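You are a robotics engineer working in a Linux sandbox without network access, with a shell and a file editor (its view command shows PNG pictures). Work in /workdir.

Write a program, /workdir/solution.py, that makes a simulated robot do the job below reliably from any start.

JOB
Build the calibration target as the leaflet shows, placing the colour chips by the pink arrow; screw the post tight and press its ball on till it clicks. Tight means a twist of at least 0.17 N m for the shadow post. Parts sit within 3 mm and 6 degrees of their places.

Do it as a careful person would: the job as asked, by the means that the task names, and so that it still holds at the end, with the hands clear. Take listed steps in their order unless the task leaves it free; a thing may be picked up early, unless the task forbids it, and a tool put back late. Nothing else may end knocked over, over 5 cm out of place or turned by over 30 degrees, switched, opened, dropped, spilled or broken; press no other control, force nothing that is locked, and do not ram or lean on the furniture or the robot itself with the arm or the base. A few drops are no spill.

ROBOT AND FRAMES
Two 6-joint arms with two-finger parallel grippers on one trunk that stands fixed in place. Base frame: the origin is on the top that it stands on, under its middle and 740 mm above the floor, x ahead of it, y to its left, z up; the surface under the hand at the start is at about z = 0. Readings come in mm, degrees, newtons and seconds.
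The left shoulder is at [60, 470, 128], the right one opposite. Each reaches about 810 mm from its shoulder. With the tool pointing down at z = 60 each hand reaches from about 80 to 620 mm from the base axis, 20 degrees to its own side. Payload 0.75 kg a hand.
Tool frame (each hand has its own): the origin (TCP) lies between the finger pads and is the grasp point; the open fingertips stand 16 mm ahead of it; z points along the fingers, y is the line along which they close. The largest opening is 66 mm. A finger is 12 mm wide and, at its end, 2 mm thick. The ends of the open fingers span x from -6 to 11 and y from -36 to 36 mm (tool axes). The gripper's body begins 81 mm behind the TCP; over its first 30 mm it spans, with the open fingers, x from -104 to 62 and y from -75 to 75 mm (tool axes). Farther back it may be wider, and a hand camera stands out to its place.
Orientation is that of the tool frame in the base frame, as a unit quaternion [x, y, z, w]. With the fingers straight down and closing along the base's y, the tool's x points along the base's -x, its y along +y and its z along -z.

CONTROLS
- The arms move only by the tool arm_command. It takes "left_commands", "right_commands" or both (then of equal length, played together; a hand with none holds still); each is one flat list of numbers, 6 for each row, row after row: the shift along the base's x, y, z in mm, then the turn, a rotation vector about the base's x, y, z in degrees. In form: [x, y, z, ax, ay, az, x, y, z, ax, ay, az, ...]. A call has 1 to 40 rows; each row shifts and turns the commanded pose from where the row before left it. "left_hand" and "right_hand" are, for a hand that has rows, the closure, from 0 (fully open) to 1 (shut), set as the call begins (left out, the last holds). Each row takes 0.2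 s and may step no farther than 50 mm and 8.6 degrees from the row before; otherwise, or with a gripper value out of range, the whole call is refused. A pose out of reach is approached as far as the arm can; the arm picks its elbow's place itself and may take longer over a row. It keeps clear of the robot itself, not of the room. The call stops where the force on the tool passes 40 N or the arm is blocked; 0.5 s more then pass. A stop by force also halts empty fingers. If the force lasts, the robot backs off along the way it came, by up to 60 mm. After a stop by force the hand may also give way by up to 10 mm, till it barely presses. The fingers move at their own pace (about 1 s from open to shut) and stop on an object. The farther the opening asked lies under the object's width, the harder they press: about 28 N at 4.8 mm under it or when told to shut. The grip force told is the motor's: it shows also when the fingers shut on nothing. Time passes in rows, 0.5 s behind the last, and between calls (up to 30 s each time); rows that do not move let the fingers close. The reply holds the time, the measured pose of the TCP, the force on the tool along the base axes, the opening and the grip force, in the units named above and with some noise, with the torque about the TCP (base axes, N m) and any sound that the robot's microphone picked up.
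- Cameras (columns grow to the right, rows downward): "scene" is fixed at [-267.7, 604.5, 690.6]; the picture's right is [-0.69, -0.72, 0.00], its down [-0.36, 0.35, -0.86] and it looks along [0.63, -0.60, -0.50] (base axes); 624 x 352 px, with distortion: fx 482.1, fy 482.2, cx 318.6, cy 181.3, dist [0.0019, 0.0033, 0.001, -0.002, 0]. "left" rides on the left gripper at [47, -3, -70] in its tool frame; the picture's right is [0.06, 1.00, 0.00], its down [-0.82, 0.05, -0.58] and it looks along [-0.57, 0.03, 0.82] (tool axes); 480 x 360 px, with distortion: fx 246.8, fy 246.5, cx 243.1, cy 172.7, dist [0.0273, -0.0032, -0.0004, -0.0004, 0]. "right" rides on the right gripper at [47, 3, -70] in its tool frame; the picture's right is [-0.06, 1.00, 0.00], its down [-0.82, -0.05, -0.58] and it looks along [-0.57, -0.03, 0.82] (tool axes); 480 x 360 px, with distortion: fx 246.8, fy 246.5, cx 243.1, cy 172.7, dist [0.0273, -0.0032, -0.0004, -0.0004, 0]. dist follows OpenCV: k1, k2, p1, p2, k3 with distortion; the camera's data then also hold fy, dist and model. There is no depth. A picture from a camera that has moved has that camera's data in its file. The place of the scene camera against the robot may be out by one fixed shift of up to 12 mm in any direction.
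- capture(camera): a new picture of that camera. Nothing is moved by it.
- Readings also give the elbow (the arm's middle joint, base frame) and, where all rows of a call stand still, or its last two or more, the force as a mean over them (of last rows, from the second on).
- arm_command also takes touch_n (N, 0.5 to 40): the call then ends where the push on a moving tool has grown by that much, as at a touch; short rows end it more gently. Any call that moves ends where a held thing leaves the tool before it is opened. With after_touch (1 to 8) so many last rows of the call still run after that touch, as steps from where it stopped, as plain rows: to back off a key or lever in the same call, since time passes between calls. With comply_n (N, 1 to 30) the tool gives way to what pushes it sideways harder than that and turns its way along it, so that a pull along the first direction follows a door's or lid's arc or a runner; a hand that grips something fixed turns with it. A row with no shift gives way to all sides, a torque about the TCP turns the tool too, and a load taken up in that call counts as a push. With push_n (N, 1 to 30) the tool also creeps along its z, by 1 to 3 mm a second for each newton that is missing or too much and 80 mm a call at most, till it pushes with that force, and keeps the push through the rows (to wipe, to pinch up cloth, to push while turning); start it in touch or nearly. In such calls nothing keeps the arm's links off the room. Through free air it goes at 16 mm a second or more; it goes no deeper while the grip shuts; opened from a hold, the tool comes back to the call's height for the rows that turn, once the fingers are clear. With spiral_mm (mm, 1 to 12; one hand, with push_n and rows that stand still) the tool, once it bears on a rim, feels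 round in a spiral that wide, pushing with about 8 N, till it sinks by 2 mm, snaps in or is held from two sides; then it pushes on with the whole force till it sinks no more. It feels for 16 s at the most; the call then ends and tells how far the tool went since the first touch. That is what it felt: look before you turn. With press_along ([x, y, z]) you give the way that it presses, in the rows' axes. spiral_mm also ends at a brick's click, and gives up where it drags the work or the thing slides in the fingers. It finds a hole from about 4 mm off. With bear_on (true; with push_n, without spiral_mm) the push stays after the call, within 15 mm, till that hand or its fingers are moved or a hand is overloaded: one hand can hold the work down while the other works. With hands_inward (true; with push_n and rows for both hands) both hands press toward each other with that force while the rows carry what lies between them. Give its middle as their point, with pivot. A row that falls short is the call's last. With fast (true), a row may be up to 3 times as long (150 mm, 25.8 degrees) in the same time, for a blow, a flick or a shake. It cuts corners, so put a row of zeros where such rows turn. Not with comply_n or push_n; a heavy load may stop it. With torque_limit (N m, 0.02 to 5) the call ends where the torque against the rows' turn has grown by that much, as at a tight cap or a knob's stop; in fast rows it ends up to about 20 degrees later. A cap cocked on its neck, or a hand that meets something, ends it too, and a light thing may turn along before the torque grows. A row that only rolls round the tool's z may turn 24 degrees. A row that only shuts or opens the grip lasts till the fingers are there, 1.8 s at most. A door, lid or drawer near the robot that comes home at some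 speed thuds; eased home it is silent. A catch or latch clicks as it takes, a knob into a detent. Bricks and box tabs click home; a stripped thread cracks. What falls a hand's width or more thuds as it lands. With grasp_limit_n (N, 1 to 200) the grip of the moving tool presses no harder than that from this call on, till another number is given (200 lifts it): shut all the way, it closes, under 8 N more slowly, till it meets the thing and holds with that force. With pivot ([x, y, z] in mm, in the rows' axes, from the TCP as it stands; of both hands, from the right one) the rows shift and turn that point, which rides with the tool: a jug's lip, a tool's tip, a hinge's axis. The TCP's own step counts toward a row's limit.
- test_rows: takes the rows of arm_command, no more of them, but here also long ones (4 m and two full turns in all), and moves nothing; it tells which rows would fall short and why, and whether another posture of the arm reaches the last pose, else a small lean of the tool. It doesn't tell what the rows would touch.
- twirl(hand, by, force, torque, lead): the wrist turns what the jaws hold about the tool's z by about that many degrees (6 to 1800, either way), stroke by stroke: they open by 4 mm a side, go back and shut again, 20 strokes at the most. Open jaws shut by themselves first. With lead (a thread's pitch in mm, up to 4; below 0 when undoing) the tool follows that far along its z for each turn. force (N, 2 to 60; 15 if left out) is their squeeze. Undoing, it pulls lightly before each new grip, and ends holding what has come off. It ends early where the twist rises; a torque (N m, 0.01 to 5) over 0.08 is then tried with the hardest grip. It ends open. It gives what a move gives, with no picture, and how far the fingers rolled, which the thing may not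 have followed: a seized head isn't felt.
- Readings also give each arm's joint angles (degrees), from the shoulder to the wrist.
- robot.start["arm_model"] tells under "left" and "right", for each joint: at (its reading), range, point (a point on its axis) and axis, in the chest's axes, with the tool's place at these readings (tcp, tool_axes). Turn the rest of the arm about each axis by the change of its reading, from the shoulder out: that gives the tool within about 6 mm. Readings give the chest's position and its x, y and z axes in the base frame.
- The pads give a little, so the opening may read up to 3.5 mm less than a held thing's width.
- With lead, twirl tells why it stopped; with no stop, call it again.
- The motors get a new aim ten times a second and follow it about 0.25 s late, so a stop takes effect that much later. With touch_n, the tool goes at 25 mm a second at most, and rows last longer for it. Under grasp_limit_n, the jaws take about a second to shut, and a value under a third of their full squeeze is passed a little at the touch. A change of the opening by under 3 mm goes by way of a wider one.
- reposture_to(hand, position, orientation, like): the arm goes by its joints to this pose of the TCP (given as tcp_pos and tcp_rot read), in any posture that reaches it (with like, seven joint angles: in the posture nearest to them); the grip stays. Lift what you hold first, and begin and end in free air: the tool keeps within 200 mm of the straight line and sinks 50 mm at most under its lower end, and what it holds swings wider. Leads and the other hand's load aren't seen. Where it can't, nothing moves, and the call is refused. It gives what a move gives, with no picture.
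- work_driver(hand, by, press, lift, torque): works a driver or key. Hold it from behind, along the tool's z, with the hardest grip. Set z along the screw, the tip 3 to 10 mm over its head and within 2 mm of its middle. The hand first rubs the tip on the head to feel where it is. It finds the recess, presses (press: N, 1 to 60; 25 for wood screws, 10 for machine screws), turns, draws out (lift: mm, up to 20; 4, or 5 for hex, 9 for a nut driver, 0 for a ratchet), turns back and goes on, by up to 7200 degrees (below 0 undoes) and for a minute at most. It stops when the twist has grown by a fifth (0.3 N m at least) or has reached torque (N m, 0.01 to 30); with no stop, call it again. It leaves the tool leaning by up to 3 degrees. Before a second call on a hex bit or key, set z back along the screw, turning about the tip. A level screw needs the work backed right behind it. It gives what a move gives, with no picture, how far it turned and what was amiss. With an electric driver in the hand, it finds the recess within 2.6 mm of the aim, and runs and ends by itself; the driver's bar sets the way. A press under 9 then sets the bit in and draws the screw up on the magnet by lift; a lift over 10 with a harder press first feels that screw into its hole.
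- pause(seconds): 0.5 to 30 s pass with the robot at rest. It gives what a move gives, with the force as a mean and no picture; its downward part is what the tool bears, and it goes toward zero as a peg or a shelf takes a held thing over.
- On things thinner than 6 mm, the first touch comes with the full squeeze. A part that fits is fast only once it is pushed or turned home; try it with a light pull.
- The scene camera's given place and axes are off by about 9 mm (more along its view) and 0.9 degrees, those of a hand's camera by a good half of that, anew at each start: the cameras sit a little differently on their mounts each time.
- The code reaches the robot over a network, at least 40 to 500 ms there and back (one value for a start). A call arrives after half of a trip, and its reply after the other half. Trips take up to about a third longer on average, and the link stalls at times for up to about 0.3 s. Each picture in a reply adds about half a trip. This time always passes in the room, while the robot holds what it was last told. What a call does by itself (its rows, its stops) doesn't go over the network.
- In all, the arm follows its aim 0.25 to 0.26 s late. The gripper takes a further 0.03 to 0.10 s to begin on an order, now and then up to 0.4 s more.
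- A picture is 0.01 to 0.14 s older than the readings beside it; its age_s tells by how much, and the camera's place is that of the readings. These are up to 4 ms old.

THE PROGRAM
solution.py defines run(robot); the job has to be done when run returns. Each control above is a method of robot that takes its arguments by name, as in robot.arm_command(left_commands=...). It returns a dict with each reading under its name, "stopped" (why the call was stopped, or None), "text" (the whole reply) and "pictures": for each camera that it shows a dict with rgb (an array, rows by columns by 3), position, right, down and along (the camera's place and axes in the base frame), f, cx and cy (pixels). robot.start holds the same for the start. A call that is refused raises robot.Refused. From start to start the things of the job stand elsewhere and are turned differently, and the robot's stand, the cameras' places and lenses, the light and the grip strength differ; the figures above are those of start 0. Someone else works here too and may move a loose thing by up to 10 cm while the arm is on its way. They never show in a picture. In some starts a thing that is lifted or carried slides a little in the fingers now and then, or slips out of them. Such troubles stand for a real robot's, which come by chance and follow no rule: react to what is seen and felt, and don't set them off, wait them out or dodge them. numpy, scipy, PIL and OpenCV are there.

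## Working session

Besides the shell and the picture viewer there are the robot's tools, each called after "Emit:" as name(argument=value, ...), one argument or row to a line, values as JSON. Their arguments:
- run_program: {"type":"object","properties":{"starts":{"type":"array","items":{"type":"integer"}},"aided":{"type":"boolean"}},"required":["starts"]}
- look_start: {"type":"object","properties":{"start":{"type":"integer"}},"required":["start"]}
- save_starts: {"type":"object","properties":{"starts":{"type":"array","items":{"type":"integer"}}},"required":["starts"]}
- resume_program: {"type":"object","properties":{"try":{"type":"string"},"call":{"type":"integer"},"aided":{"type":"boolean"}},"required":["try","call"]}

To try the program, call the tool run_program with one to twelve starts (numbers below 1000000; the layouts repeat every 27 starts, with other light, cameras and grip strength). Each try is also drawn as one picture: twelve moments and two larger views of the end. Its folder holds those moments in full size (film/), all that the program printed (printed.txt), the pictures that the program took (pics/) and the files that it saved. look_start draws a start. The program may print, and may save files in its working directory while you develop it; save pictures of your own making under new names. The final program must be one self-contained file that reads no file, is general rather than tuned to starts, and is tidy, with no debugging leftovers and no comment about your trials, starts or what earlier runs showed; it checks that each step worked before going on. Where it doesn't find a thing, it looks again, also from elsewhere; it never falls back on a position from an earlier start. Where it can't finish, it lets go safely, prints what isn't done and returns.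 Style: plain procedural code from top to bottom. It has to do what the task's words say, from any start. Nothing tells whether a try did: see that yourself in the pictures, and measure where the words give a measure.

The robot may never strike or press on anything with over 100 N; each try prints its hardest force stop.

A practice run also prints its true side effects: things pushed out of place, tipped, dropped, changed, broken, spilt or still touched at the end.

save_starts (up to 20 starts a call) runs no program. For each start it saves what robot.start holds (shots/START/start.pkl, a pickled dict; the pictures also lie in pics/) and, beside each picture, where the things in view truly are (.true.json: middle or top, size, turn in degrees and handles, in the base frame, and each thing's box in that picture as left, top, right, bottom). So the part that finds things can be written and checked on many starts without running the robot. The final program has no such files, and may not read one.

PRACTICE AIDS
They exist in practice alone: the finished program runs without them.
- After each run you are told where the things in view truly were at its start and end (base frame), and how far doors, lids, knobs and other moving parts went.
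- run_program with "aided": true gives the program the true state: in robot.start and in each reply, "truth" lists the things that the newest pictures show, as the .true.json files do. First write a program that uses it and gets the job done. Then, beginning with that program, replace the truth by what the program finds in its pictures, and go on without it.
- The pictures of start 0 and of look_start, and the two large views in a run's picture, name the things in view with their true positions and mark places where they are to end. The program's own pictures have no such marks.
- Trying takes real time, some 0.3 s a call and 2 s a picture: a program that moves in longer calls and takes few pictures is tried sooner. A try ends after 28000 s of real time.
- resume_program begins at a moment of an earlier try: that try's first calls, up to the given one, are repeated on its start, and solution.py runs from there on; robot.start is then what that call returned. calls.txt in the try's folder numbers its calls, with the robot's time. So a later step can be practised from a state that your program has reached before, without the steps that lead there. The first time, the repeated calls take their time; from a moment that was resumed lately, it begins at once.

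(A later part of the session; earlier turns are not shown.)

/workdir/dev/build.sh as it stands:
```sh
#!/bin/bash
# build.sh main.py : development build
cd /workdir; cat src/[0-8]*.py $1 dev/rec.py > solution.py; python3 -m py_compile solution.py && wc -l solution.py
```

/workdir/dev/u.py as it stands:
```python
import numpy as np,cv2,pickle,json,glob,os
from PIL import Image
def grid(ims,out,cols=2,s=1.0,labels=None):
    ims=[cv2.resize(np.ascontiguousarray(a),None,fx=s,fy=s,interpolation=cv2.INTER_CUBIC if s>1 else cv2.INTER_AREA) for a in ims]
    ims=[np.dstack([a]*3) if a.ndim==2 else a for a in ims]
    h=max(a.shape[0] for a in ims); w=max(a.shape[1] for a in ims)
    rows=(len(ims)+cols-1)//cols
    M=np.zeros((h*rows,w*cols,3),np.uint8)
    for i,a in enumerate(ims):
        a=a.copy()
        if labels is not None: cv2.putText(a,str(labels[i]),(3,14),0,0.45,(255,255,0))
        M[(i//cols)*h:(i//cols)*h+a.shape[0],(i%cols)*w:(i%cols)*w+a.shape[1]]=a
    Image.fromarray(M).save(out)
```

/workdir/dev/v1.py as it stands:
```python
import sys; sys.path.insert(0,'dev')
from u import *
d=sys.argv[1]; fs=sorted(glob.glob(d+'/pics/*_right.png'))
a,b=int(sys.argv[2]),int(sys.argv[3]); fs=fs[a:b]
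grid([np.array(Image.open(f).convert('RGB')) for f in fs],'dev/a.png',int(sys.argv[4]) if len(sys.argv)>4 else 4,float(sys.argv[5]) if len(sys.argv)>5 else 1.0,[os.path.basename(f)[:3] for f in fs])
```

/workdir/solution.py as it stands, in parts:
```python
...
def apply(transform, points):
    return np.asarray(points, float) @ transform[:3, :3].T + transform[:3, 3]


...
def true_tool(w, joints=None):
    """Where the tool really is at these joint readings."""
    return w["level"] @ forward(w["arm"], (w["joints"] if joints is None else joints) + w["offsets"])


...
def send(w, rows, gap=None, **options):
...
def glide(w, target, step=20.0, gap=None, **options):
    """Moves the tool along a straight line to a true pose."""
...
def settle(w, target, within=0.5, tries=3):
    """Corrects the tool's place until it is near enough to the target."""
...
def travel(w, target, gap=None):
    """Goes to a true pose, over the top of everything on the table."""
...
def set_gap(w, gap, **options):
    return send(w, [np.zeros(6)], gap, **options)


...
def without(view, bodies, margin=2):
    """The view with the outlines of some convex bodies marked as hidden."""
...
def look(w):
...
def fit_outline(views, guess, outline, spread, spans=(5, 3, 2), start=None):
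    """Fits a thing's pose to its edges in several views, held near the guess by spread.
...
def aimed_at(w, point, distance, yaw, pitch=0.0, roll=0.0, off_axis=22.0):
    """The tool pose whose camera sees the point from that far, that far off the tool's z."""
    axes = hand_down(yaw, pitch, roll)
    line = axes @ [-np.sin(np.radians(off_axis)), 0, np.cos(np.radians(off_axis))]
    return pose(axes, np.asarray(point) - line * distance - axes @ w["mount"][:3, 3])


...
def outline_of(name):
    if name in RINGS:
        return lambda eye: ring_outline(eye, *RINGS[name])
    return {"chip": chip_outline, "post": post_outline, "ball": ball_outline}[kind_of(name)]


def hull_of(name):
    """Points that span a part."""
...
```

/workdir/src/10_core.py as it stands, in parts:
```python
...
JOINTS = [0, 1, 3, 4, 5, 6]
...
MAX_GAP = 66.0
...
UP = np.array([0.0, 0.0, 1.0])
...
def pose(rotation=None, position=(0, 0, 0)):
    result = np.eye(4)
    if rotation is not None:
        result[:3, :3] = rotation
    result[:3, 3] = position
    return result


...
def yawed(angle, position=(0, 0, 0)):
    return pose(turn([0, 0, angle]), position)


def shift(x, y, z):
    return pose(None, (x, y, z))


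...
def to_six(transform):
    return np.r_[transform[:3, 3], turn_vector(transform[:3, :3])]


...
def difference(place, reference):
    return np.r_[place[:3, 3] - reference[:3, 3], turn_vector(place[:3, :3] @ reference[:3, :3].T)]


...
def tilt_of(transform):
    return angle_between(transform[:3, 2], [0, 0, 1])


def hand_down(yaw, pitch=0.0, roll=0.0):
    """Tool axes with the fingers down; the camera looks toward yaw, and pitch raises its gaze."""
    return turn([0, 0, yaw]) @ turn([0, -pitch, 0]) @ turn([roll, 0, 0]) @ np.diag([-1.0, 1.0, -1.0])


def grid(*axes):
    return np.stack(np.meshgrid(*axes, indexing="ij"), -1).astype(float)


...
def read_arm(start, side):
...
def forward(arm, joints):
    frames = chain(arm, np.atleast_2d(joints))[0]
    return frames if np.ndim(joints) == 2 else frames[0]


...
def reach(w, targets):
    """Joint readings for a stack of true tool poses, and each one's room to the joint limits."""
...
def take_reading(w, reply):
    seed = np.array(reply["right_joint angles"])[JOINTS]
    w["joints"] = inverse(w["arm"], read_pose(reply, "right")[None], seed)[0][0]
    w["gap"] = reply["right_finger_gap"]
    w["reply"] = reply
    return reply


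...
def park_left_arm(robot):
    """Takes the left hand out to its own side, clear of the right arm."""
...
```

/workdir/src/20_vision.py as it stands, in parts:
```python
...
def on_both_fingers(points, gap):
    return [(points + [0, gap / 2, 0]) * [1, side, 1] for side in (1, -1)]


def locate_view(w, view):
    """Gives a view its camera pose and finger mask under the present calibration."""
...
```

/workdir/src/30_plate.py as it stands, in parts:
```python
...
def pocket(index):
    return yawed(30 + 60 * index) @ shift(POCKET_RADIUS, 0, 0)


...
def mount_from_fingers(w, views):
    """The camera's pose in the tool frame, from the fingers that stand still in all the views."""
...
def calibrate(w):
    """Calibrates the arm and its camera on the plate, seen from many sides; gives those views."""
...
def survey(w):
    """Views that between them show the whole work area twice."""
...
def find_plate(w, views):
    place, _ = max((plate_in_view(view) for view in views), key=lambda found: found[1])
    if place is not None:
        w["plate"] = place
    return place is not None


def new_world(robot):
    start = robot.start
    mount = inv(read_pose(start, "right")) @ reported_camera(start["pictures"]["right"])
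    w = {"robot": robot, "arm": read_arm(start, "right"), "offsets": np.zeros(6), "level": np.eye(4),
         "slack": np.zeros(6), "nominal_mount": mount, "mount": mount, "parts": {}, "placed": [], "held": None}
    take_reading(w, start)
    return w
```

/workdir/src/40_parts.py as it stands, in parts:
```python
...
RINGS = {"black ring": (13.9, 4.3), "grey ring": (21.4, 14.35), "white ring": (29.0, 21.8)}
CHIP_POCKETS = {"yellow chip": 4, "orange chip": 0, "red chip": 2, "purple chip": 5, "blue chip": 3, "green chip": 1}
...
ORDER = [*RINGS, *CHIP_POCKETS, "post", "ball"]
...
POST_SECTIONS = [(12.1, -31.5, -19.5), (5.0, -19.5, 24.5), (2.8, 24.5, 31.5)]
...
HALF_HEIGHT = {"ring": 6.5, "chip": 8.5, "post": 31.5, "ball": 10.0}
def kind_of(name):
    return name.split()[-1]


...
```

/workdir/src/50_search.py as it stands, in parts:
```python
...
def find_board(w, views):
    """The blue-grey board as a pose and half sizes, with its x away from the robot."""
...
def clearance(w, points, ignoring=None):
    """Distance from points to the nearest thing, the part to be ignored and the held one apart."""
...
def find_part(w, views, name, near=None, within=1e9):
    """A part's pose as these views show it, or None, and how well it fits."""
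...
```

```bash
cd /workdir && cat > src/60_grasp.py <<'E'


# ---------------------------------------------------------------- choosing grasps

FINGERTIP = 16.0
APPROACH = 45.0
GRIP_REACH = {"ring": 3.5, "chip": 2.0, "post": 3.0, "ball": 5.0}


def width_of(name):
    return 2 * (RINGS[name][0] if name in RINGS else POST_SECTIONS[0][0] if name == "post" else 11.0)


def open_gap(name):
    return min(width_of(name) + 16, MAX_GAP)


def hand_points(gap):
    """Points that span the hand in the tool frame: fingers, body, bracket, camera and wrist."""
    finger = np.vstack([grid(np.linspace(min(-6, -1.1 - 0.36 * back), 9 + 0.2 * back, 4),
                             np.linspace(0, 2.5 + 0.43 * back, 2 + (back > 10)), [FINGERTIP - back]).reshape(-1, 3)
                        for back in (0, 4, 9, 15, 22, 30, 39, 48, 58, 69)])
    blocks = [((-22, 25, 4), (-60, 60, 9), (-65, -50, 2)), ((-35, 35, 4), (-78, 78, 11), (-110, -81, 2)),
              ((-104, 62, 11), (-30, 30, 5), (-110, -81, 2)), ((-130, 60, 6), (-35, 35, 3), (-150, -125, 2)),
              ((30, 68, 3), (-24, 24, 4), (-85, -58, 2)), ((-45, 45, 3), (-45, 45, 3), (-260, -180, 3))]
    return np.vstack(on_both_fingers(finger, gap) + [grid(*[np.linspace(*span) for span in block]).reshape(-1, 3)
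                                                     for block in blocks])


def grip_pose(name, pitch=0.0, deeper=0.0):
    """The tool's pose in a part's frame, closing along its y."""
    axes = hand_down(0, pitch)
    middle = UP * np.mean(POST_SECTIONS[0][1:]) if name == "post" else np.zeros(3)
    return pose(axes, middle - axes[:, 2] * (FINGERTIP - GRIP_REACH[kind_of(name)] - deeper))


def spins_of(name):
    return [yawed(angle) for angle in range(0, 360, 90 if kind_of(name) == "chip" else 15)]


def backed_off(tool, distance):
    return tool @ shift(0, 0, -distance)


def rate_poses(w, tools, gap, ways):
    """A cost for each tool pose and its ways out (shifts in the base frame); infinite where it won't do."""
    tools, cost = np.array(tools), np.zeros(len(tools))
    for way in [np.zeros(3)] + ways:
        moved = tools.copy()
        moved[:, :3, 3] += way
        joints, room = reach(w, moved)
        cost += np.where(room > 2, np.maximum(15 - room, 0) / 10 + np.abs(joints[:, 5]) / 400, np.inf)
        usable = np.isfinite(cost)
        if usable.any():
            points = hand_points(gap) @ moved[usable, :3, :3].transpose(0, 2, 1) + moved[usable, None, :3, 3]
            distance = clearance(w, points)
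            margin = np.clip((FINGERTIP - hand_points(gap)[:, 2]) / 8, 0, 6)
            cost[usable] += np.where((distance - margin).min(1) > 1, (np.maximum(margin + 7 - distance, 0) ** 2).sum(1) / 400, np.inf)
    return cost


def rate_picks(w, name, tools):
    back = -np.array(tools)[:, :3, 2]
    return rate_poses(w, tools, open_gap(name), [back * 20, back * APPROACH, UP * 30])


def rate_releases(w, name, tools):
    back = -np.array(tools)[:, :3, 2]
    return rate_poses(w, tools, min(width_of(name) + 8, MAX_GAP), [back * 25, UP * 30])


def target_of(w, name):
    """Where a part belongs."""
    if name in CHIP_POCKETS:
        return w["plate"] @ pocket(CHIP_POCKETS[name]) @ shift(0, 0, HALF_HEIGHT["chip"])
    return w["plate"] @ shift(0, 0, {"post": 44.5, "ball": 78.0}.get(name, HALF_HEIGHT["ring"]))
E
cat > dev/exp5.py <<'E'

def save_world(w,label,**extra):
    d={k:v for k,v in w.items() if k not in('robot','reply')}; d.update(extra); d['call']=len(_LOG)-1
    _pk.dump(d,open(f'w_{label}.pkl','wb')); print('saved',label,'call',d['call'])
def load_world(robot,path):
    w=_pk.load(open(path,'rb')); w['robot']=robot; take_reading(w,robot.start); return w

def prepare(w):
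    park_left_arm(w['robot'])
    views=survey(w)
    w['finger_mount']=w['mount']=mount_from_fingers(w,views)
    print('plate',find_plate(w,[locate_view(w,v) for v in views]))
    views=[locate_view(w,v) for v in views+calibrate(w)]
    print('off',w['offsets'],'mount',to_six(w['mount']),'plate',to_six(w['plate']))
    find_board(w,views)
    for name in ORDER:
        place,share=find_part(w,views,name)
        if place is not None: w['parts'][name]=place; print(name,place[:3,3],round(tilt_of(place)),round(share,2))

def run(robot):
    w=new_world(robot)
    prepare(w)
    save_world(w,'ready')
E
dev/build.sh dev/exp5.py
```

```text
1121 solution.py
```

Emit:
run_program(
  starts=[25],
)

```text
start 25: the program ran to its end; ended at 47 s after 32 calls; force stops 0; side effects: none; picture: runs/011_start25/film.png
truly, at the start (base frame, mm): target plate middle [360.0, -187.0, 30.0], turned -90.0 degrees; black target ring middle [469.0, -351.0, 17.0], turned -152.0 degrees; grey target ring middle [174.0, -297.0, 7.0], turned 153.0 degrees; white target ring middle [397.0, -370.0, 17.0], turned 1.0 degrees; red colour chip middle [403.0, 22.0, 19.0], turned 111.0 degrees; orange colour chip middle [312.0, -4.0, 19.0], turned 129.0 degrees; yellow colour chip middle [294.0, 45.0, 19.0], turned 178.0 degrees; green colour chip middle [457.0, -31.0, 19.0], turned 147.0 degrees; blue colour chip middle [350.0, -47.0, 19.0], turned -96.0 degrees; purple colour chip middle [191.0, -46.0, 9.0], turned -42.0 degrees; shadow post middle [254.0, -502.0, 42.0], turned 145.0 degrees; post ball middle [217.0, -399.0, 20.0], turned 13.0 degrees; blue t-shirt middle [508.0, 408.0, 39.0], its own corners (two of the hem, then the upper outer ends) [[569.0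, 434.0, 5.0], [518.0, 386.0, 5.0], [401.0, 419.0, 5.0], [484.0, 448.0, 5.0]], the middle of its top edge [492.0, 429.0, 82.0], 17% lying open; laundry basket middle [490.0, 288.0, 38.0], turned -180.0 degrees; orange t-shirt middle [480.0, 189.0, 39.0], its own corners (two of the hem, then the upper outer ends) [[475.0, 108.0, 6.0], [457.0, 184.0, 5.0], [578.0, 206.0, 5.0], [407.0, 128.0, 7.0]], the middle of its top edge [533.0, 281.0, 6.0], 17% lying open; target kit board middle [360.0, -232.0, 8.0], turned -90.0 degrees
truly, at the end (base frame, mm): target plate middle [360.0, -187.0, 30.0], turned -90.0 degrees; black target ring middle [469.0, -351.0, 17.0], turned -152.0 degrees; grey target ring middle [174.0, -297.0, 7.0], turned 153.0 degrees; white target ring middle [397.0, -370.0, 17.0], turned 1.0 degrees; red colour chip middle [403.0, 22.0, 19.0], turned 111.0 degrees; orange colour chip middle [312.0, -4.0, 19.0], turned 129.0 degrees; yellow colour chip middle [294.0, 45.0, 19.0], turned 178.0 degrees; green colour chip middle [457.0, -31.0, 19.0], turned 147.0 degrees; blue colour chip middle [350.0, -47.0, 19.0], turned -96.0 degrees; purple colour chip middle [191.0, -46.0, 9.0], turned -42.0 degrees; shadow post middle [254.0, -502.0, 42.0], turned 145.0 degrees; post ball middle [217.0, -399.0, 20.0], turned 13.0 degrees; target kit board middle [360.0, -232.0, 8.0], turned -90.0 degrees; blue t-shirt middle [508.0, 408.0, 39.0], its own corners (two of the hem, then the upper outer ends) [[569.0, 434.0, 5.0], [518.0, 386.0, 5.0], [401.0, 419.0, 5.0], [484.0, 448.0, 5.0]], the middle of its top edge [492.0, 429.0, 82.0], 17% lying open; leaflet middle [630.0, -188.0, 133.0], turned -90.0 degrees; laundry basket middle [490.0, 288.0, 38.0],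 turned -180.0 degrees
plate True
off [ 0.   -0.13  0.08 -0.07  1.76 -0.52] mount [ 51.35   0.3  -76.13 -27.22 -28.97  89.8 ] plate [ 354.18 -187.37   26.     -0.      0.   -150.04]
black ring [ 463.01 -351.07   16.37] 0 0.83
grey ring [ 167.75 -297.61    6.48] 0 0.69
white ring [ 391.18 -370.42   16.07] 0 0.94
yellow chip [287.9   44.76  18.7 ] 0 0.69
orange chip [306.26  -4.28  18.81] 0 0.64
red chip [397.39  22.2   18.5 ] 0 0.63
purple chip [185.16 -46.13   8.63] 0 0.73
blue chip [344.42 -47.3   18.38] 0 0.6
green chip [451.34 -31.27  17.57] 0 0.61
post [ 248.31 -502.21   42.84] 0 0.72
ball [ 211.08 -399.26   20.23] 0 0.75
saved ready call 32
cpu 20.5 calls 32
```

```bash
cd /workdir && ls src runs/011_start25 && cat > dev/common.py <<'E'

def save_world(w,label,**extra):
    d={k:v for k,v in w.items() if k not in('robot','reply')}; d.update(extra); d['call']=len(_LOG)-1
    _pk.dump(d,open(f'w_{label}.pkl','wb')); print('saved',label,'call',d['call'])
def load_world(robot,path):
    w=_pk.load(open('/workdir/runs/'+path,'rb')); w['robot']=robot; w['gap']=w.get('gap',66.0)
    take_reading(w,robot.start); return w
E
cat > dev/exp6.py <<'E'

def inspect_pose(w,point,distance,yaws):
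    options=np.array([aimed_at(w,point,distance,yaw,pitch,0,24) for pitch in (0,15,28) for yaw in yaws])
    cost=rate_poses(w,options,MAX_GAP,[])+np.repeat([0,1,2],len(yaws))+np.tile(np.arange(len(yaws))*0.5,3)
    return options[cost.argmin()]

def refit(w,views,name,place):
    return fit_outline(views,place,outline_of(name),[3,3,0.7,0.4,0.4,6],(5,3,2,2))

def pick(w,name):
    tools=[w['parts'][name]@spin@grip_pose(name) for spin in spins_of(name)]
    cost=rate_picks(w,name,tools); spin=spins_of(name)[cost.argmin()]
    tool=w['parts'][name]@spin@grip_pose(name)
    travel(w,backed_off(tool,APPROACH),open_gap(name))
    view=look(w)
    place,share,n=refit(w,[view],name,w['parts'][name])
    print(name,'refit',to_six(inv(w['parts'][name])@place),round(share,2),'cost',cost.min())
    w['parts'][name]=place
    tool=place@spin@grip_pose(name)
    glide(w,backed_off(tool,14)); settle(w,backed_off(tool,14),0.8,2)
    glide(w,tool,8); settle(w,tool,1.0,2)
    print(' at',to_six(inv(tool)@true_tool(w)))
    r=set_gap(w,0); print(' gap',w['gap'],r['right_grip_force'],'at',to_six(inv(tool)@true_tool(w)))
    w['held']=name; w['grip']=inv(true_tool(w))@place@spin
    glide(w,shift(0,0,45)@true_tool(w))

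def in_hand(w,view,name):
    v=dict(view,camera=w['mount'])
    grip,share,n=fit_outline([v],w['grip'],outline_of(name),[2.5,1,1.0,1.5,3,1.5],(6,4,3,2,2))
    print(' in hand',difference(grip,w['grip']),round(share,2),round(n),'gap',w['gap'])
    w['grip']=grip

def plate_fit(w,view,name):
    bodies=[apply(view['tool']@w['grip'],hull_of(name))]+[apply(w['parts'][n],hull_of(n)) for n in w['placed']]
    place,share,n=fit_outline([without(view,bodies)],w['plate'],plate_outline,[2,2,1,0.3,0.3,1],(5,3,2,2))
    print(' plate',to_six(inv(w['plate'])@place),round(share,2),round(n))
    return place

def run(robot):
    w=load_world(robot,'011_start25/w_ready.pkl')
    for name in ORDER[:5]:
        pick(w,name)
        in_hand(w,look(w),name)
        target=target_of(w,name)
        tools=[target@spin@inv(w['grip']) for spin in spins_of(name)]
        cost=rate_releases(w,name,tools); spin=spins_of(name)[cost.argmin()]
        rim={'black ring':24,'grey ring':13,'white ring':13}.get(name,5)
        def goal(h): return shift(0,0,h)@target_of(w,name)@spin@inv(w['grip'])
        def err(): return to_six(inv(target_of(w,name))@true_tool(w)@w['grip']@inv(spin))
        travel(w,goal(45)); view=look(w); in_hand(w,view,name); w['plate']=plate_fit(w,view,name)
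        h=28 if name in RINGS else 9
        glide(w,goal(h)); view=look(w); in_hand(w,view,name); w['plate']=plate_fit(w,view,name)
        if name in RINGS and rim<24: glide(w,goal(rim+3))
        for k in range(4):
            e=err(); print(' err',e)
            if norm(e[:2])<0.4: break
            glide(w,goal(rim+3))
        save_world(w,name.split()[0],spin=spin)
        r=send(w,[np.zeros(6)]*5,push_n=8,spiral_mm=3,press_along=[0,0,-1])
        print(' spiral',err(),r['stopped'],r['right_force']); print([l for l in r['text'].split('\n') if not l.startswith(('left_','right','chest','t:'))])
        view=look(w); in_hand(w,view,name); print(' err',err())
        set_gap(w,min(width_of(name)+8,66)); print(' opened',err())
        w['held']=None; w['parts'][name]=target_of(w,name); w['placed'].append(name)
        glide(w,shift(0,0,45)@true_tool(w)); look(w)
E
cat > dev/build.sh <<'E'
#!/bin/bash
# build.sh main.py : development build
cd /workdir; cat src/[0-8]*.py dev/common.py $@ dev/rec.py > solution.py; python3 -m py_compile solution.py && wc -l solution.py
E
dev/build.sh dev/exp6.py
```

```text
runs/011_start25:
calls.txt
film
film.png
log.pkl
pics
printed.txt
solution.py
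w_ready.pkl

src:
10_core.py
20_vision.py
30_plate.py
40_parts.py
50_search.py
60_grasp.py
1169 solution.py
```

Emit:
resume_program(
  try="011_start25",
  call=32,
)

```text
start 25: the program ran to its end; ended at 274 s after 113 calls; force stops 0; side effects: none; picture: runs/012_start25/film.png
truly, at the start (base frame, mm): target plate middle [360.0, -187.0, 30.0], turned -90.0 degrees; black target ring middle [469.0, -351.0, 17.0], turned -152.0 degrees; grey target ring middle [174.0, -297.0, 7.0], turned 153.0 degrees; white target ring middle [397.0, -370.0, 17.0], turned 1.0 degrees; red colour chip middle [403.0, 22.0, 19.0], turned 111.0 degrees; orange colour chip middle [312.0, -4.0, 19.0], turned 129.0 degrees; yellow colour chip middle [294.0, 45.0, 19.0], turned 178.0 degrees; green colour chip middle [457.0, -31.0, 19.0], turned 147.0 degrees; blue colour chip middle [350.0, -47.0, 19.0], turned -96.0 degrees; purple colour chip middle [191.0, -46.0, 9.0], turned -42.0 degrees; shadow post middle [254.0, -502.0, 42.0], turned 145.0 degrees; post ball middle [217.0, -399.0, 20.0], turned 13.0 degrees; blue t-shirt middle [508.0, 408.0, 39.0], its own corners (two of the hem, then the upper outer ends) [[569.0, 434.0, 5.0], [518.0, 386.0, 5.0], [401.0, 419.0, 5.0], [484.0, 448.0, 5.0]], the middle of its top edge [492.0, 429.0, 82.0], 17% lying open; laundry basket middle [490.0, 288.0, 38.0], turned -180.0 degrees; orange t-shirt middle [480.0, 189.0, 39.0], its own corners (two of the hem, then the upper outer ends) [[475.0, 108.0, 6.0], [457.0, 184.0, 5.0], [578.0, 206.0, 5.0], [407.0, 128.0, 7.0]], the middle of its top edge [533.0, 281.0, 6.0], 17% lying open; target kit board middle [360.0, -232.0, 8.0], turned -90.0 degrees
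truly, at the end (base frame, mm): target plate middle [361.0, -192.0, 30.0], turned -89.0 degrees; black target ring middle [484.0, -444.0, 17.0], turned -151.0 degrees; grey target ring middle [366.0, -188.0, 33.0], turned 143.0 degrees; white target ring middle [366.0, -187.0, 33.0], turned 34.0 degrees; red colour chip middle [403.0, 22.0, 19.0], turned 111.0 degrees; orange colour chip middle [331.0, -245.0, 35.0], turned -30.0 degrees; yellow colour chip middle [335.0, -138.0, 38.0], turned -59.0 degrees; green colour chip middle [457.0, -31.0, 19.0], turned 147.0 degrees; blue colour chip middle [350.0, -47.0, 19.0], turned -96.0 degrees; purple colour chip middle [191.0, -46.0, 9.0], turned -42.0 degrees; shadow post middle [254.0, -502.0, 42.0], turned 145.0 degrees; post ball middle [217.0, -399.0, 20.0], turned 13.0 degrees; target kit board middle [360.0, -232.0, 8.0], turned -90.0 degrees; blue t-shirt middle [508.0, 408.0, 39.0], its own corners (two of the hem, then the upper outer ends) [[569.0, 434.0, 5.0], [518.0, 386.0, 5.0], [401.0, 419.0, 5.0], [484.0, 448.0, 5.0]], the middle of its top edge [492.0, 429.0, 82.0], 17% lying open; laundry basket middle [490.0, 288.0, 38.0], turned -180.0 degrees; leaflet middle [630.0, -188.0, 133.0], turned -90.0 degrees
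 is now the measured one
 spiral [-6.79 -1.72 -0.36  0.24  1.51  0.79] stopped in row 5 (right hand): it sank and bears again, or is held from two sides; the commanded pose is now the measured one [0.9, 1.0, 3.8]
['the right tool went since the first touch: [-0.6, 0.4, -13.5]', 'stopped in row 5 (right hand): it sank and bears again, or is held from two sides; the commanded pose is now the measured one']
 in hand [ 0.   -0.01 -0.45  0.11  1.17 -0.  ] 0.77 41 gap 55.8
 err [-6.8  -1.52 -0.18  0.71  0.4   0.84]
 opened [-5.81 -1.53  0.01  0.74  0.17  0.78]
yellow chip refit [-0.6   0.08 -0.26 -0.   -0.01 -1.76] 0.61 cost 0.7075139279814436
 at [-0.73 -0.85  1.26  0.34 -0.15  0.19]
 gap 20.7 32.8 at [-0.84 -0.65  1.26  0.45 -0.38  0.08]
 in hand [-1.31 -0.57  0.48 -0.17 -3.74  0.03] 0.76 28 gap 20.7
 in hand [-0.15 -0.08  0.15 -0.15 -0.5   0.25] 0.7 26 gap 20.7
 plate [ 0.34  0.46 -0.08  0.03 -0.06 -0.02] 0.92 133
 in hand [-0.61  0.21  0.53  0.25 -1.68 -0.34] 0.73 26 gap 20.7
 plate [-0.18 -0.21 -0.04 -0.   -0.05 -0.  ] 0.83 93
 err [ 1.04  0.11  0.59  0.83 -1.23  0.57]
 err [ 0.49 -0.64  7.09  0.07 -0.19  0.04]
 err [-0.08  0.42  7.3   0.17 -0.13  0.04]
 err [-0.74 -0.09  8.49 -0.06  0.02 -0.21]
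saved yellow call 86
 spiral [ 3.25 -5.84  5.76 -0.49 -0.11  0.32] None [-6.1, -7.4, 8.7]
['the right tool went since the first touch: [0.4, 2.0, 0.0]']
 in hand [ 0.32 -0.02 -0.1   0.    0.78 -0.17] 0.79 29 gap 20.7
 err [ 2.58 -6.4   5.85 -0.45  0.75  0.59]
 opened [ 3.24 -7.39  1.79 -0.43  0.57  0.22]
orange chip refit [-0.77  0.1  -0.27 -0.   -0.03  1.27] 0.53 cost 0.305916380897401
 at [ 0.42 -0.34  0.32 -0.19 -0.07  0.17]
 gap 20.7 32.9 at [-0.   -0.3   0.79 -0.01  0.11  0.17]
 in hand [-0.93 -0.24  0.22 -0.26 -3.86  0.33] 0.68 24 gap 20.7
 in hand [-0.05  0.1   0.28 -0.2   0.69  0.15] 0.76 27 gap 20.7
 plate [-0.21  0.02  0.1   0.01  0.01  0.04] 0.91 138
 in hand [-0.15  0.08  0.2   0.13  0.03 -0.29] 0.69 23 gap 20.7
 plate [-0.32  0.01  0.15  0.02  0.01 -0.03] 0.83 94
 err [-0.09 -0.82  5.46 -0.06 -0.5  -0.39]
 err [ 0.31 -0.81  7.32 -0.27  0.13 -0.29]
 err [ 0.79  0.68  8.14  0.09 -0.2   0.72]
 err [-0.01  0.26  7.4   0.05  0.2  -0.2 ]
saved orange call 108
 spiral [ 1.31 -0.59 -0.93  0.59  2.28 -0.78] None [3.5, 4.2, 10.1]
['the right tool went since the first touch: [-1.6, -1.2, -5.6]']
 in hand [-0.21  0.02  0.11  0.27 -2.92 -0.41] 0.69 25 gap 20.7
 err [ 1.04 -0.42 -1.12  0.29 -0.67 -0.29]
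 opened [ 1.53 -0.59 -0.75  0.28 -0.75 -0.24]
cpu 1.9 calls 113
```

```bash
cd /workdir && cut -c1-220 runs/012_start25/printed.txt | head -60; python3 dev/v1.py runs/012_start25 0 16 4 0.8
```

```text
black ring refit [ 0.43 -2.31 -0.    0.01  0.   -0.  ] 0.07 cost 0.9843992283058516
 at [ 0.59 -0.41 -0.01  0.07  0.04  0.25]
 gap 0.0 24.5 at [ 1.02 -0.4   0.77  0.03  0.15  0.4 ]
 in hand [0. 0. 0. 0. 0. 0.] 0.0 0 gap 0.0
 in hand [0. 0. 0. 0. 0. 0.] 0.0 0 gap 0.0
 plate [-0.02  0.1  -0.15 -0.05  0.    0.01] 0.92 153
 in hand [0. 0. 0. 0. 0. 0.] 0.0 0 gap 0.0
 plate [ 0.22 -0.24  0.17  0.02  0.03 -0.01] 0.88 133
 err [ 0.42 -0.35 26.41  0.13  0.16  0.39]
 err [-0.61 -1.83 26.37 -0.22 -0.08  0.04]
 err [ 0.91  0.   25.29 -0.01 -0.23  0.04]
 err [-1.46  0.84 28.17  0.25 -0.03  0.03]
saved black call 17
   [stopped] 18 arm_command stopped in row 5 (right hand): it sank and bears again, or is held from two sides; the commanded pose is now the measured one
 spiral [ -0.78 -12.99  -2.51  -0.18   1.45  -0.58] stopped in row 5 (right hand): it sank and bears again, or is held from two sides; the commanded pose is now the measured one [1.4, 2.3, 3.6]
['the right tool went since the first touch: [-6.9, 11.5, -23.8]', 'stopped in row 5 (right hand): it sank and bears again, or is held from two sides; the commanded pose is now the measured one']
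 in hand [0. 0. 0. 0. 0. 0.] 0.0 0 gap 0.0
 err [ -0.89 -12.79  -2.83  -0.1    1.43  -0.55]
 opened [  3.55 -27.73  -2.05  -1.26   1.14   0.56]
grey ring refit [ 0.13 -0.07 -0.1  -0.02 -0.01  0.  ] 0.69 cost 0.7887024692605902
 at [-0.21 -0.13 -0.63 -0.11 -0.34  0.22]
 gap 41.8 32.5 at [-0.48 -0.8  -0.7   0.07 -0.64  0.22]
 in hand [-0.29 -0.71 -0.42  0.38 -0.16 -0.  ] 0.69 34 gap 41.8
 in hand [-0.13  0.03  0.07 -0.18 -0.73 -0.  ] 0.77 38 gap 41.8
 plate [ 0.88  2.83 -0.77  0.02 -0.02 -0.01] 0.34 52
 in hand [-0.04 -0.   -0.05  0.19  0.02  0.  ] 0.71 35 gap 41.8
 plate [ 1.07  2.44  0.74 -0.02  0.03  0.85] 0.88 167
 err [ 0.94 -0.95 16.27  0.   -0.38 -0.46]
 err [-0.31  0.21 16.03  0.04 -0.05  0.  ]
saved grey call 39
 spiral [-4.03 -0.11 -1.08 -0.52  1.88  1.02] None [3.5, 6.2, 7.1]
['the right tool went since the first touch: [1.4, 0.8, -1.1]']
 in hand [-0.14  0.17 -0.1   0.12  1.27  0.  ] 0.73 36 gap 41.8
 err [-4.03  0.3  -1.55  0.03  0.66  1.  ]
 opened [-3.56  0.21 -1.26  0.03  0.56  1.02]
white ring refit [-0.18  0.35 -0.29  0.01  0.06  0.01] 0.9 cost 1.719064407708758
 at [ 0.09 -0.29 -0.67  0.18 -0.15  0.24]
 gap 56.1 32.8 at [ 0.07 -0.17 -0.36  0.06 -0.16  0.12]
 in hand [ 0.18 -0.02 -0.31 -0.29  0.38  0.  ] 0.75 39 gap 56.1
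 in hand [ 0.01 -0.15 -0.11  0.37  0.06 -0.  ] 0.72 37 gap 56.1
 plate [-0.04  0.09 -0.25  0.06 -0.02  0.03] 0.91 125
 in hand [ 0.08  0.06 -0.12  0.03  0.08 -0.  ] 0.74 38 gap 56.1
 plate [-0.26  0.07  0.15 -0.03  0.03 -0.01] 0.88 144
 err [-0.95  0.58 16.38  0.27  0.11  0.13]
 err [-0.6  -0.48 14.95 -0.18  0.29  0.14]
 err [-0.85  0.8  16.58  0.02  0.03 -0.08]
 err [ 2.01  0.49 14.02 -0.16 -0.41 -0.48]
saved white call 62
   [stopped] 63 arm_command stopped in row 5 (right hand): it sank and bears again, or is held from two sides; the commanded pose is now the measured one
 spiral [-6.79 -1.72 -0.36  0.24  1.51  0.79] stopped in row 5 (right hand): it sank and bears again, or is held from two sides; the commanded pose is now the measured one [0.9, 1.0, 3.8]
['the right tool went since the first touch: [-0.6, 0.4, -13.5]', 'stopped in row 5 (right hand): it sank and bears again, or is held from two sides; the commanded pose is now the measured one']
 in hand [ 0.   -0.01 -0.45  0.11  1.17 -0.  ] 0.77 41 gap 55.8
 err [-6.8  -1.52 -0.18  0.71  0.4   0.84]
 opened [-5.81 -1.53  0.01  0.74  0.17  0.78]
yellow chip refit [-0.6   0.08 -0.26 -0.   -0.01 -1.76] 0.61 cost 0.7075139279814436
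 at [-0.73 -0.85  1.26  0.34 -0.15  0.19]
 gap 20.7 32.8 at [-0.84 -0.65  1.26  0.45 -0.38  0.08]
 in hand [-1.31 -0.57  0.48 -0.17 -3.74  0.03] 0.76 28 gap 20.7
 in hand [-0.15 -0.08  0.15 -0.15 -0.5   0.25] 0.7 26 gap 20.7
 plate [ 0.34  0.46 -0.08  0.03 -0.06 -0.02] 0.92 133
```

View /workdir/dev/a.png

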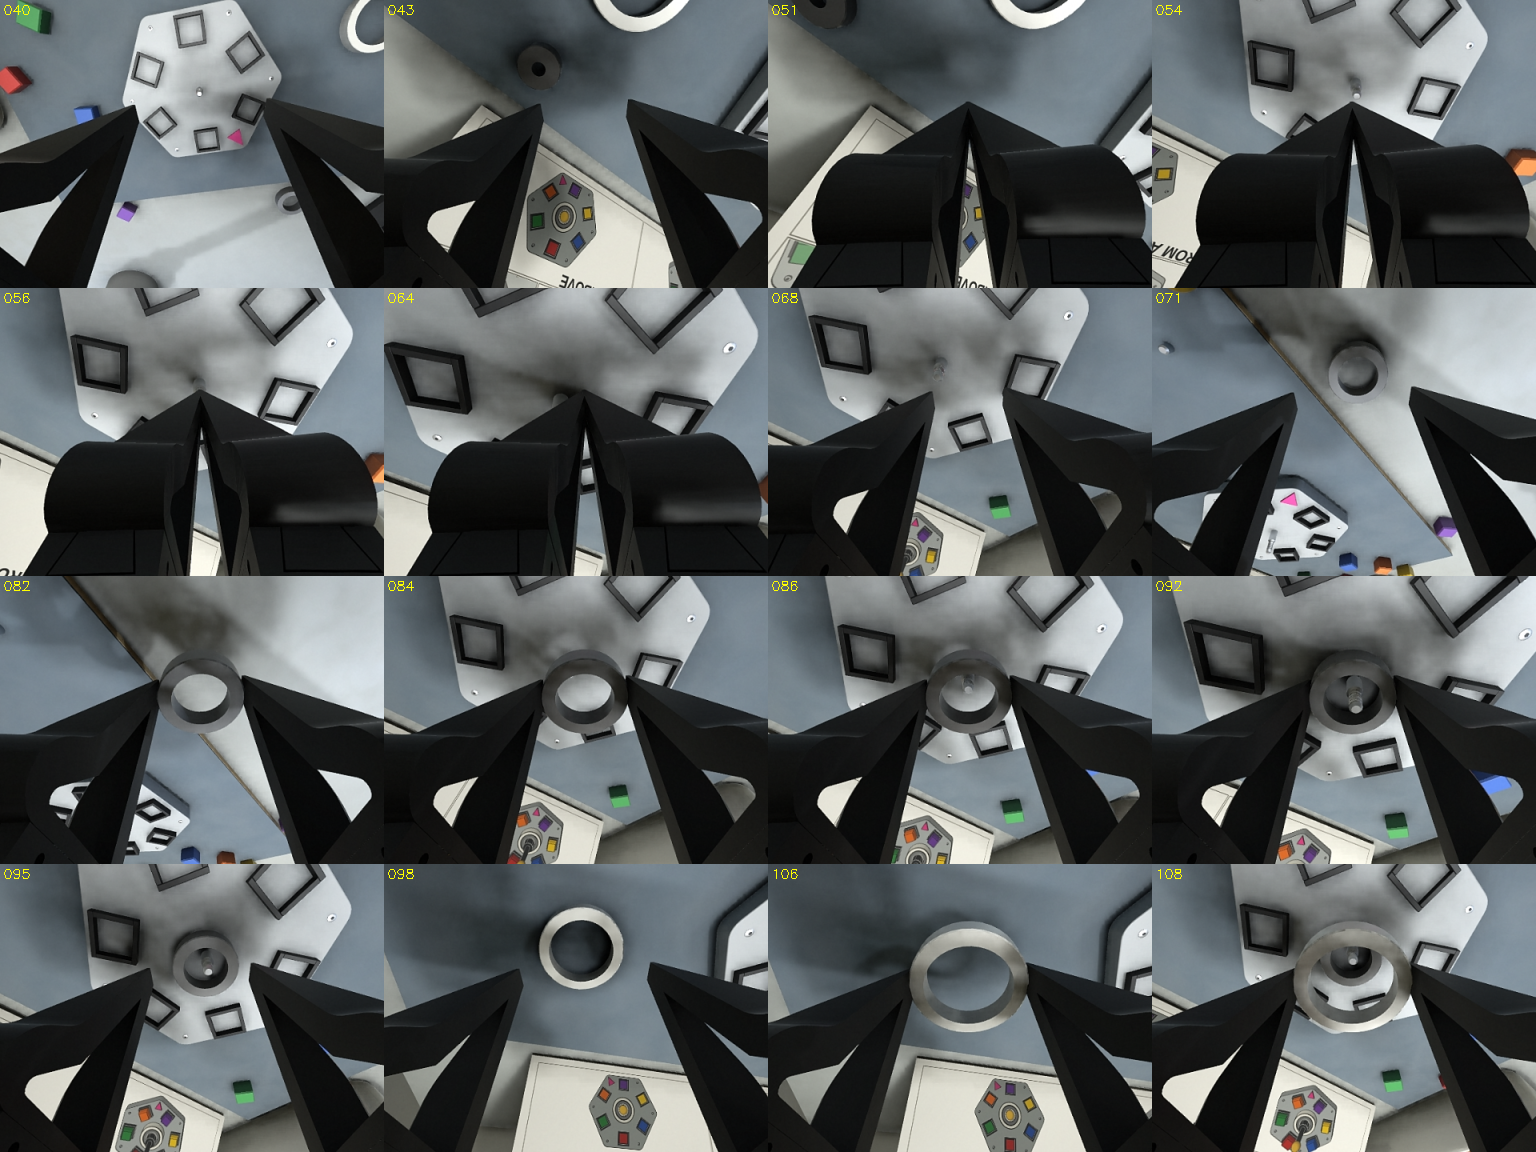

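```bash
cd /workdir && python3 - <<'E'
import sys; sys.path.insert(0,'dev')
from off import *
L,N=pickle.load(open('runs/010_start4/log.pkl','rb'))
arm=read_arm(L[0][2],'right')
p0=None
for i,k,d in N:
    p=forward(arm,d['q'])[:3,3]
    if p0 is None: p0=p; q0=d['q']
    print(d['tag'],d['d'],'p',p-p0,'q',np.round(d['q']-q0,2))
E
```

```text
pre [ 0 15  0] p [0. 0. 0.] q [0. 0. 0. 0. 0. 0.]
zero [0 0 0] p [-0.   0.2 -0.1] q [ 0.03  0.01  0.01  0.   -0.02  0.03]
zero [0 0 0] p [-0.1  0.3 -0.2] q [ 0.05 -0.01  0.05  0.   -0.04  0.05]
zero [0 0 0] p [-0.1  0.3 -0.4] q [ 0.05  0.08 -0.01  0.01  0.05  0.05]
zero [0 0 0] p [-0.2  0.4 -0.5] q [0.07 0.06 0.02 0.01 0.03 0.06]
zero [0 0 0] p [-0.2  0.4 -0.7] q [ 0.07  0.08  0.05  0.01 -0.01  0.06]
zero [0 0 0] p [-0.2  0.5 -0.8] q [ 0.08  0.08  0.06  0.01 -0.03  0.08]
y [0.  0.3 0. ] p [-0.2  0.5 -0.9] q [ 0.08  0.09  0.08  0.01 -0.05  0.08]
y [0.  0.3 0. ] p [-0.3  0.6 -1. ] q [ 0.1   0.07  0.11  0.01 -0.07  0.1 ]
y [0.  0.3 0. ] p [ 0.1  0.9 -1.1] q [ 0.15  0.08  0.12  0.   -0.2   0.15]
y [0.  0.3 0. ] p [-0.1  1.4 -1.2] q [ 0.24  0.06  0.17  0.   -0.23  0.23]
y [0.  0.3 0. ] p [-0.1  1.8 -1.3] q [ 0.3   0.14  0.1   0.01 -0.12  0.3 ]
y [0.  0.3 0. ] p [-0.2  1.8 -1.3] q [ 0.3   0.12  0.12  0.01 -0.12  0.3 ]
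y [0.  0.3 0. ] p [-0.2  1.9 -1.4] q [ 0.32  0.12  0.13  0.01 -0.14  0.31]
y [0.  0.3 0. ] p [-0.3  1.9 -1.5] q [ 0.32  0.11  0.17  0.01 -0.16  0.32]
y [0.  0.3 0. ] p [-0.3  2.3 -1.6] q [ 0.39  0.12  0.18  0.01 -0.18  0.38]
y [0.  0.3 0. ] p [-0.3  2.4 -1.6] q [ 0.4   0.12  0.18  0.01 -0.18  0.4 ]
y [0.  0.3 0. ] p [-0.8  3.2 -1.7] q [ 0.54  0.11  0.2   0.02 -0.09  0.53]
y [0.  0.3 0. ] p [-0.8  3.3 -1.7] q [ 0.55  0.12  0.2   0.02 -0.09  0.55]
y [0.  0.3 0. ] p [-0.8  3.4 -1.7] q [ 0.57  0.12  0.2   0.02 -0.09  0.57]
y [0.  0.3 0. ] p [-0.8  3.4 -1.7] q [ 0.57  0.12  0.2   0.02 -0.09  0.57]
y [0.  0.3 0. ] p [-0.6  3.8 -1.6] q [ 0.64  0.15  0.14  0.02 -0.06  0.63]
y [0.  0.3 0. ] p [-0.6  5.1 -1.8] q [ 0.85  0.17  0.15  0.02 -0.1   0.85]
y [0.  0.3 0. ] p [-0.6  5.2 -1.9] q [ 0.87  0.18  0.17  0.02 -0.12  0.86]
y [0.  0.3 0. ] p [-0.6  6.3 -1.9] q [ 1.05  0.19  0.15  0.03 -0.11  1.05]
y [0.  0.3 0. ] p [-0.7  6.3 -2. ] q [ 1.06  0.18  0.19  0.03 -0.14  1.05]
y [0.  0.3 0. ] p [-0.7  6.4 -2. ] q [ 1.07  0.18  0.19  0.03 -0.14  1.07]
y [0.  0.3 0. ] p [-0.7  6.4 -2.1] q [ 1.07  0.18  0.2   0.03 -0.16  1.07]
y [0.  0.3 0. ] p [-0.7  6.5 -2.1] q [ 1.09  0.19  0.2   0.03 -0.16  1.08]
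pre [  0   0 -15] p [ -1.1   6.5 -14.4] q [ 1.11  0.59  2.17  0.01 -2.88  1.11]
zero [0 0 0] p [ -1.2   6.5 -14.6] q [ 1.11  0.59  2.22  0.01 -2.92  1.11]
zero [0 0 0] p [ -1.3   6.5 -14.8] q [ 1.11  0.58  2.27  0.01 -2.96  1.11]
zero [0 0 0] p [ -1.4   6.6 -14.9] q [ 1.12  0.64  2.22  0.01 -2.86  1.01]
zero [0 0 0] p [ -1.7   6.6 -15.4] q [ 1.12  0.62  2.34  0.01 -2.96  1.01]
z [ 0.   0.  -0.3] p [ -1.8   6.6 -15.5] q [ 1.13  0.61  2.38  0.01 -2.99  1.01]
z [ 0.   0.  -0.3] p [ -1.7   6.7 -16.1] q [ 1.14  0.74  2.35  0.02 -2.97  1.02]
z [ 0.   0.  -0.3] p [ -0.9   6.5 -17.9] q [ 1.09  1.06  2.32  0.03 -3.15  0.97]
z [ 0.   0.  -0.3] p [ -1.    6.6 -18. ] q [ 1.11  1.05  2.36  0.03 -3.18  0.99]
z [ 0.   0.  -0.3] p [ -1.    6.6 -18. ] q [ 1.11  1.05  2.36  0.03 -3.18  0.99]
z [ 0.   0.  -0.3] p [ -0.5   6.9 -18. ] q [ 1.16  1.    2.42  0.01 -3.41  1.05]
z [ 0.   0.  -0.3] p [ -0.6   7.  -18.2] q [ 1.18  1.07  2.38  0.02 -3.33  1.06]
z [ 0.   0.  -0.3] p [ -0.6   7.  -18.3] q [ 1.18  1.07  2.39  0.02 -3.35  1.06]
z [ 0.   0.  -0.3] p [ -0.7   7.  -18.4] q [ 1.18  1.06  2.42  0.02 -3.37  1.06]
z [ 0.   0.  -0.3] p [ -0.7   7.1 -18.5] q [ 1.19  1.07  2.43  0.02 -3.39  1.08]
z [ 0.   0.  -0.3] p [ -0.6   7.1 -18.6] q [ 1.19  1.09  2.43  0.02 -3.4   1.08]
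z [ 0.   0.  -0.3] p [ -0.6   7.2 -18.7] q [ 1.21  1.1   2.44  0.02 -3.42  1.09]
z [ 0.   0.  -0.3] p [  0.4   7.4 -19.2] q [ 1.24  1.17  2.45  0.01 -3.74  1.13]
z [ 0.   0.  -0.3] p [  0.3   7.4 -19.4] q [ 1.24  1.16  2.5   0.01 -3.78  1.13]
z [ 0.   0.  -0.3] p [  0.3   7.5 -19.5] q [ 1.26  1.24  2.43  0.01 -3.67  1.14]
z [ 0.   0.  -0.3] p [  0.4   7.4 -20.3] q [ 1.24  1.31  2.51  0.01 -3.82  1.12]
z [ 0.   0.  -0.3] p [  0.4   7.5 -20.4] q [ 1.25  1.32  2.52  0.01 -3.83  1.14]
z [ 0.   0.  -0.3] p [  0.3   7.5 -20.5] q [ 1.26  1.31  2.55  0.01 -3.86  1.14]
z [ 0.   0.  -0.3] p [  0.3   7.6 -20.7] q [ 1.27  1.32  2.58  0.01 -3.89  1.16]
z [ 0.   0.  -0.3] p [  0.2   7.6 -20.8] q [ 1.27  1.31  2.61  0.01 -3.92  1.16]
z [ 0.   0.  -0.3] p [  0.6   7.6 -21. ] q [ 1.27  1.32  2.63  0.01 -4.07  1.16]
z [ 0.   0.  -0.3] p [  0.5   7.6 -21.1] q [ 1.27  1.31  2.67  0.01 -4.09  1.16]
z5 [ 0.   0.  -1.5] p [  0.4   7.6 -23.6] q [ 1.27  1.53  2.91  0.01 -4.44  1.16]
z5 [ 0.   0.  -1.5] p [  0.8   7.7 -24. ] q [ 1.29  1.55  2.96  0.01 -4.63  1.18]
z5 [ 0.   0.  -1.5] p [ -0.    7.8 -26. ] q [ 1.31  1.62  3.29  0.01 -4.91  1.2 ]
z5 [ 0.   0.  -1.5] p [  0.3   7.7 -26.7] q [ 1.29  1.65  3.4   0.01 -5.16  1.18]
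z5 [ 0.   0.  -1.5] p [  0.4   7.8 -27.6] q [ 1.31  1.73  3.49  0.01 -5.33  1.2 ]
z5 [ 0.   0.  -1.5] p [  0.9   8.  -29.9] q [ 1.34  1.91  3.74 -0.   -5.87  1.23]
z5 [ 0.   0.  -1.5] p [ -0.4   8.  -32. ] q [ 1.35  1.9   4.19  0.01 -6.19  1.24]
z5 [ 0.   0.  -1.5] p [  0.3   7.9 -33.4] q [ 1.33  2.12  4.2   0.01 -6.43  1.22]
```

```bash
cd /workdir && python3 - <<'E'
import sys; sys.path.insert(0,'dev')
from off import *
L,N=pickle.load(open('runs/012_start25/log.pkl','rb'))
for i in (38,39,40,42,43,62,63,65,66,86,87,89,90,108,109,111,112):
    n,kw,o=L[i]
    if n=='capture': continue
    print(i,{k:v for k,v in kw.items() if k!='right_commands'},np.reshape(kw['right_commands'],(-1,6)).sum(0),'t',o['t'],o['right_tcp_pos'],np.array(o['right_joint angles'])[JOINTS],o['right_force'])
E
```

```text
38 {} [ 0.1   0.97 -8.05  0.73  0.29  0.57] t 115.6 [358.4, -187.9, 61.9] [ 43.3  16.  101.4   0.2  61.4  -1.5] [1.1, 0.9, 1.6]
39 {} [ 2.69 -0.1   7.33  0.74 -1.27  0.59] t 116.7 [360.0, -188.3, 61.7] [ 43.1  16.  101.5   0.2  61.   -2. ] [2.2, 3.5, -0.4]
40 {'push_n': 8, 'spiral_mm': 3, 'press_along': [0, 0, -1]} [0. 0. 0. 0. 0. 0.] t 135.5 [362.8, -186.5, 44.8] [ 43.   17.  103.7   0.3  55.8  -3.3] [3.5, 6.2, 7.1]
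42 {'right_hand': 0.23030303030303034} [0. 0. 0. 0. 0. 0.] t 137.8 [362.6, -187.2, 44.5] [ 43.   17.  103.7   0.2  56.   -3.2] [-1.8, -1.1, -0.5]
43 {} [ 2.49  2.51 48.91  0.41 -0.44 -0.01] t 139.3 [362.0, -193.5, 79.3] [ 42.4  14.2 100.5   0.2  63.7  -3.3] [1.0, 0.4, -3.2]
62 {} [ 4.81  3.67  5.85  0.29 -1.05  1.09] t 162.6 [360.8, -187.7, 63.0] [ 43.2  15.5 102.   -0.2  60.   -1.8] [-0.5, -0.9, -2.5]
63 {'push_n': 8, 'spiral_mm': 3, 'press_along': [0, 0, -1]} [0. 0. 0. 0. 0. 0.] t 174.3 [364.4, -183.4, 45.0] [ 43.6  17.3 103.3  -0.7  55.5  -2.1] [0.9, 1.0, 3.8]
65 {'right_hand': 0.0} [0. 0. 0. 0. 0. 0.] t 175.8 [363.7, -184.0, 44.9] [ 43.6  17.3 103.3  -0.8  55.7  -2.1] [-2.0, -2.1, -0.4]
66 {} [-1.14  0.22 45.14  0.17  0.16 -0.1 ] t 177.3 [361.9, -184.5, 80.5] [ 43.6  14.4 100.   -0.5  62.7  -2.1] [0.5, 0.5, -2.9]
86 {} [-1.89 -0.01 -8.52 -0.78  0.89  0.6 ] t 204.7 [328.2, -136.0, 56.9] [ 53.8  20.2  96.2  -6.1  63.8 -63.5] [-1.5, -2.7, 0.5]
87 {'push_n': 8, 'spiral_mm': 3, 'press_along': [0, 0, -1]} [0. 0. 0. 0. 0. 0.] t 222.7 [331.1, -130.1, 53.9] [ 53.9  21.2  95.2  -6.1  63.3 -63.9] [-6.1, -7.4, 8.7]
89 {'right_hand': 0.5454545454545454} [0. 0. 0. 0. 0. 0.] t 224.1 [332.3, -129.1, 49.8] [ 53.8  21.8  95.1  -6.1  62.7 -63.6] [-2.2, -1.5, 1.5]
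90 {} [ 0.33  0.64 53.47  0.8  -0.6   0.01] t 225.7 [332.6, -129.6, 89.9] [ 53.9  18.9  91.3  -6.   69.7 -64.8] [-0.2, 0.7, -3.0]
108 {} [-4.05 -1.32 -3.74  0.03  0.61 -1.37] t 251.9 [331.5, -240.8, 56.8] [ 39.4   5.5 118.    1.7  51.7 158.3] [2.3, 1.0, 0.6]
109 {'push_n': 8, 'spiral_mm': 3, 'press_along': [0, 0, -1]} [0. 0. 0. 0. 0. 0.] t 269.4 [329.8, -242.0, 48.7] [ 39.3   4.9 120.7   2.1  47.4 158.4] [3.5, 4.2, 10.1]
111 {'right_hand': 0.5454545454545454} [0. 0. 0. 0. 0. 0.] t 272.1 [329.8, -242.0, 49.0] [ 39.3   4.9 120.6   2.1  47.5 158.4] [-1.1, -0.6, -0.1]
112 {} [ 4.35  2.99 55.36  0.9  -1.41  0.15] t 273.7 [325.1, -247.3, 86.7] [ 39.4   1.  117.    1.4  57.2 158.4] [0.3, 0.1, -2.9]
```

```bash
cd /workdir && ls runs/012_start25/pics/*.png | xargs -n1 basename | tr '\n' ' '; python3 - <<'E'
import sys; sys.path.insert(0,'dev')
from u import *
fs=sorted(glob.glob('runs/012_start25/pics/*_right.png'))
ims=[]
sel=fs[-13:]
for f in sel[:12]:
    a=np.array(Image.open(f).convert('RGB')).astype(float)
    a=(255*(a/255)**0.7).astype(np.uint8)
    ims.append(a[60:200,175:315])
grid(ims,'dev/a.png',4,2.8,[os.path.basename(f)[:3] for f in sel])
E
```

```text
040_right.png 043_right.png 051_right.png 054_right.png 056_right.png 064_right.png 068_right.png 071_right.png 082_right.png 084_right.png 086_right.png 092_right.png 095_right.png 098_right.png 106_right.png 108_right.png 110_right.png 119_right.png 122_right.png 124_right.png 134_right.png 137_right.png 139_right.png 146_right.png 149_right.png 151_right.png 160_right.png 162_right.png 165_right.png 171_right.png 174_right.png 
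```

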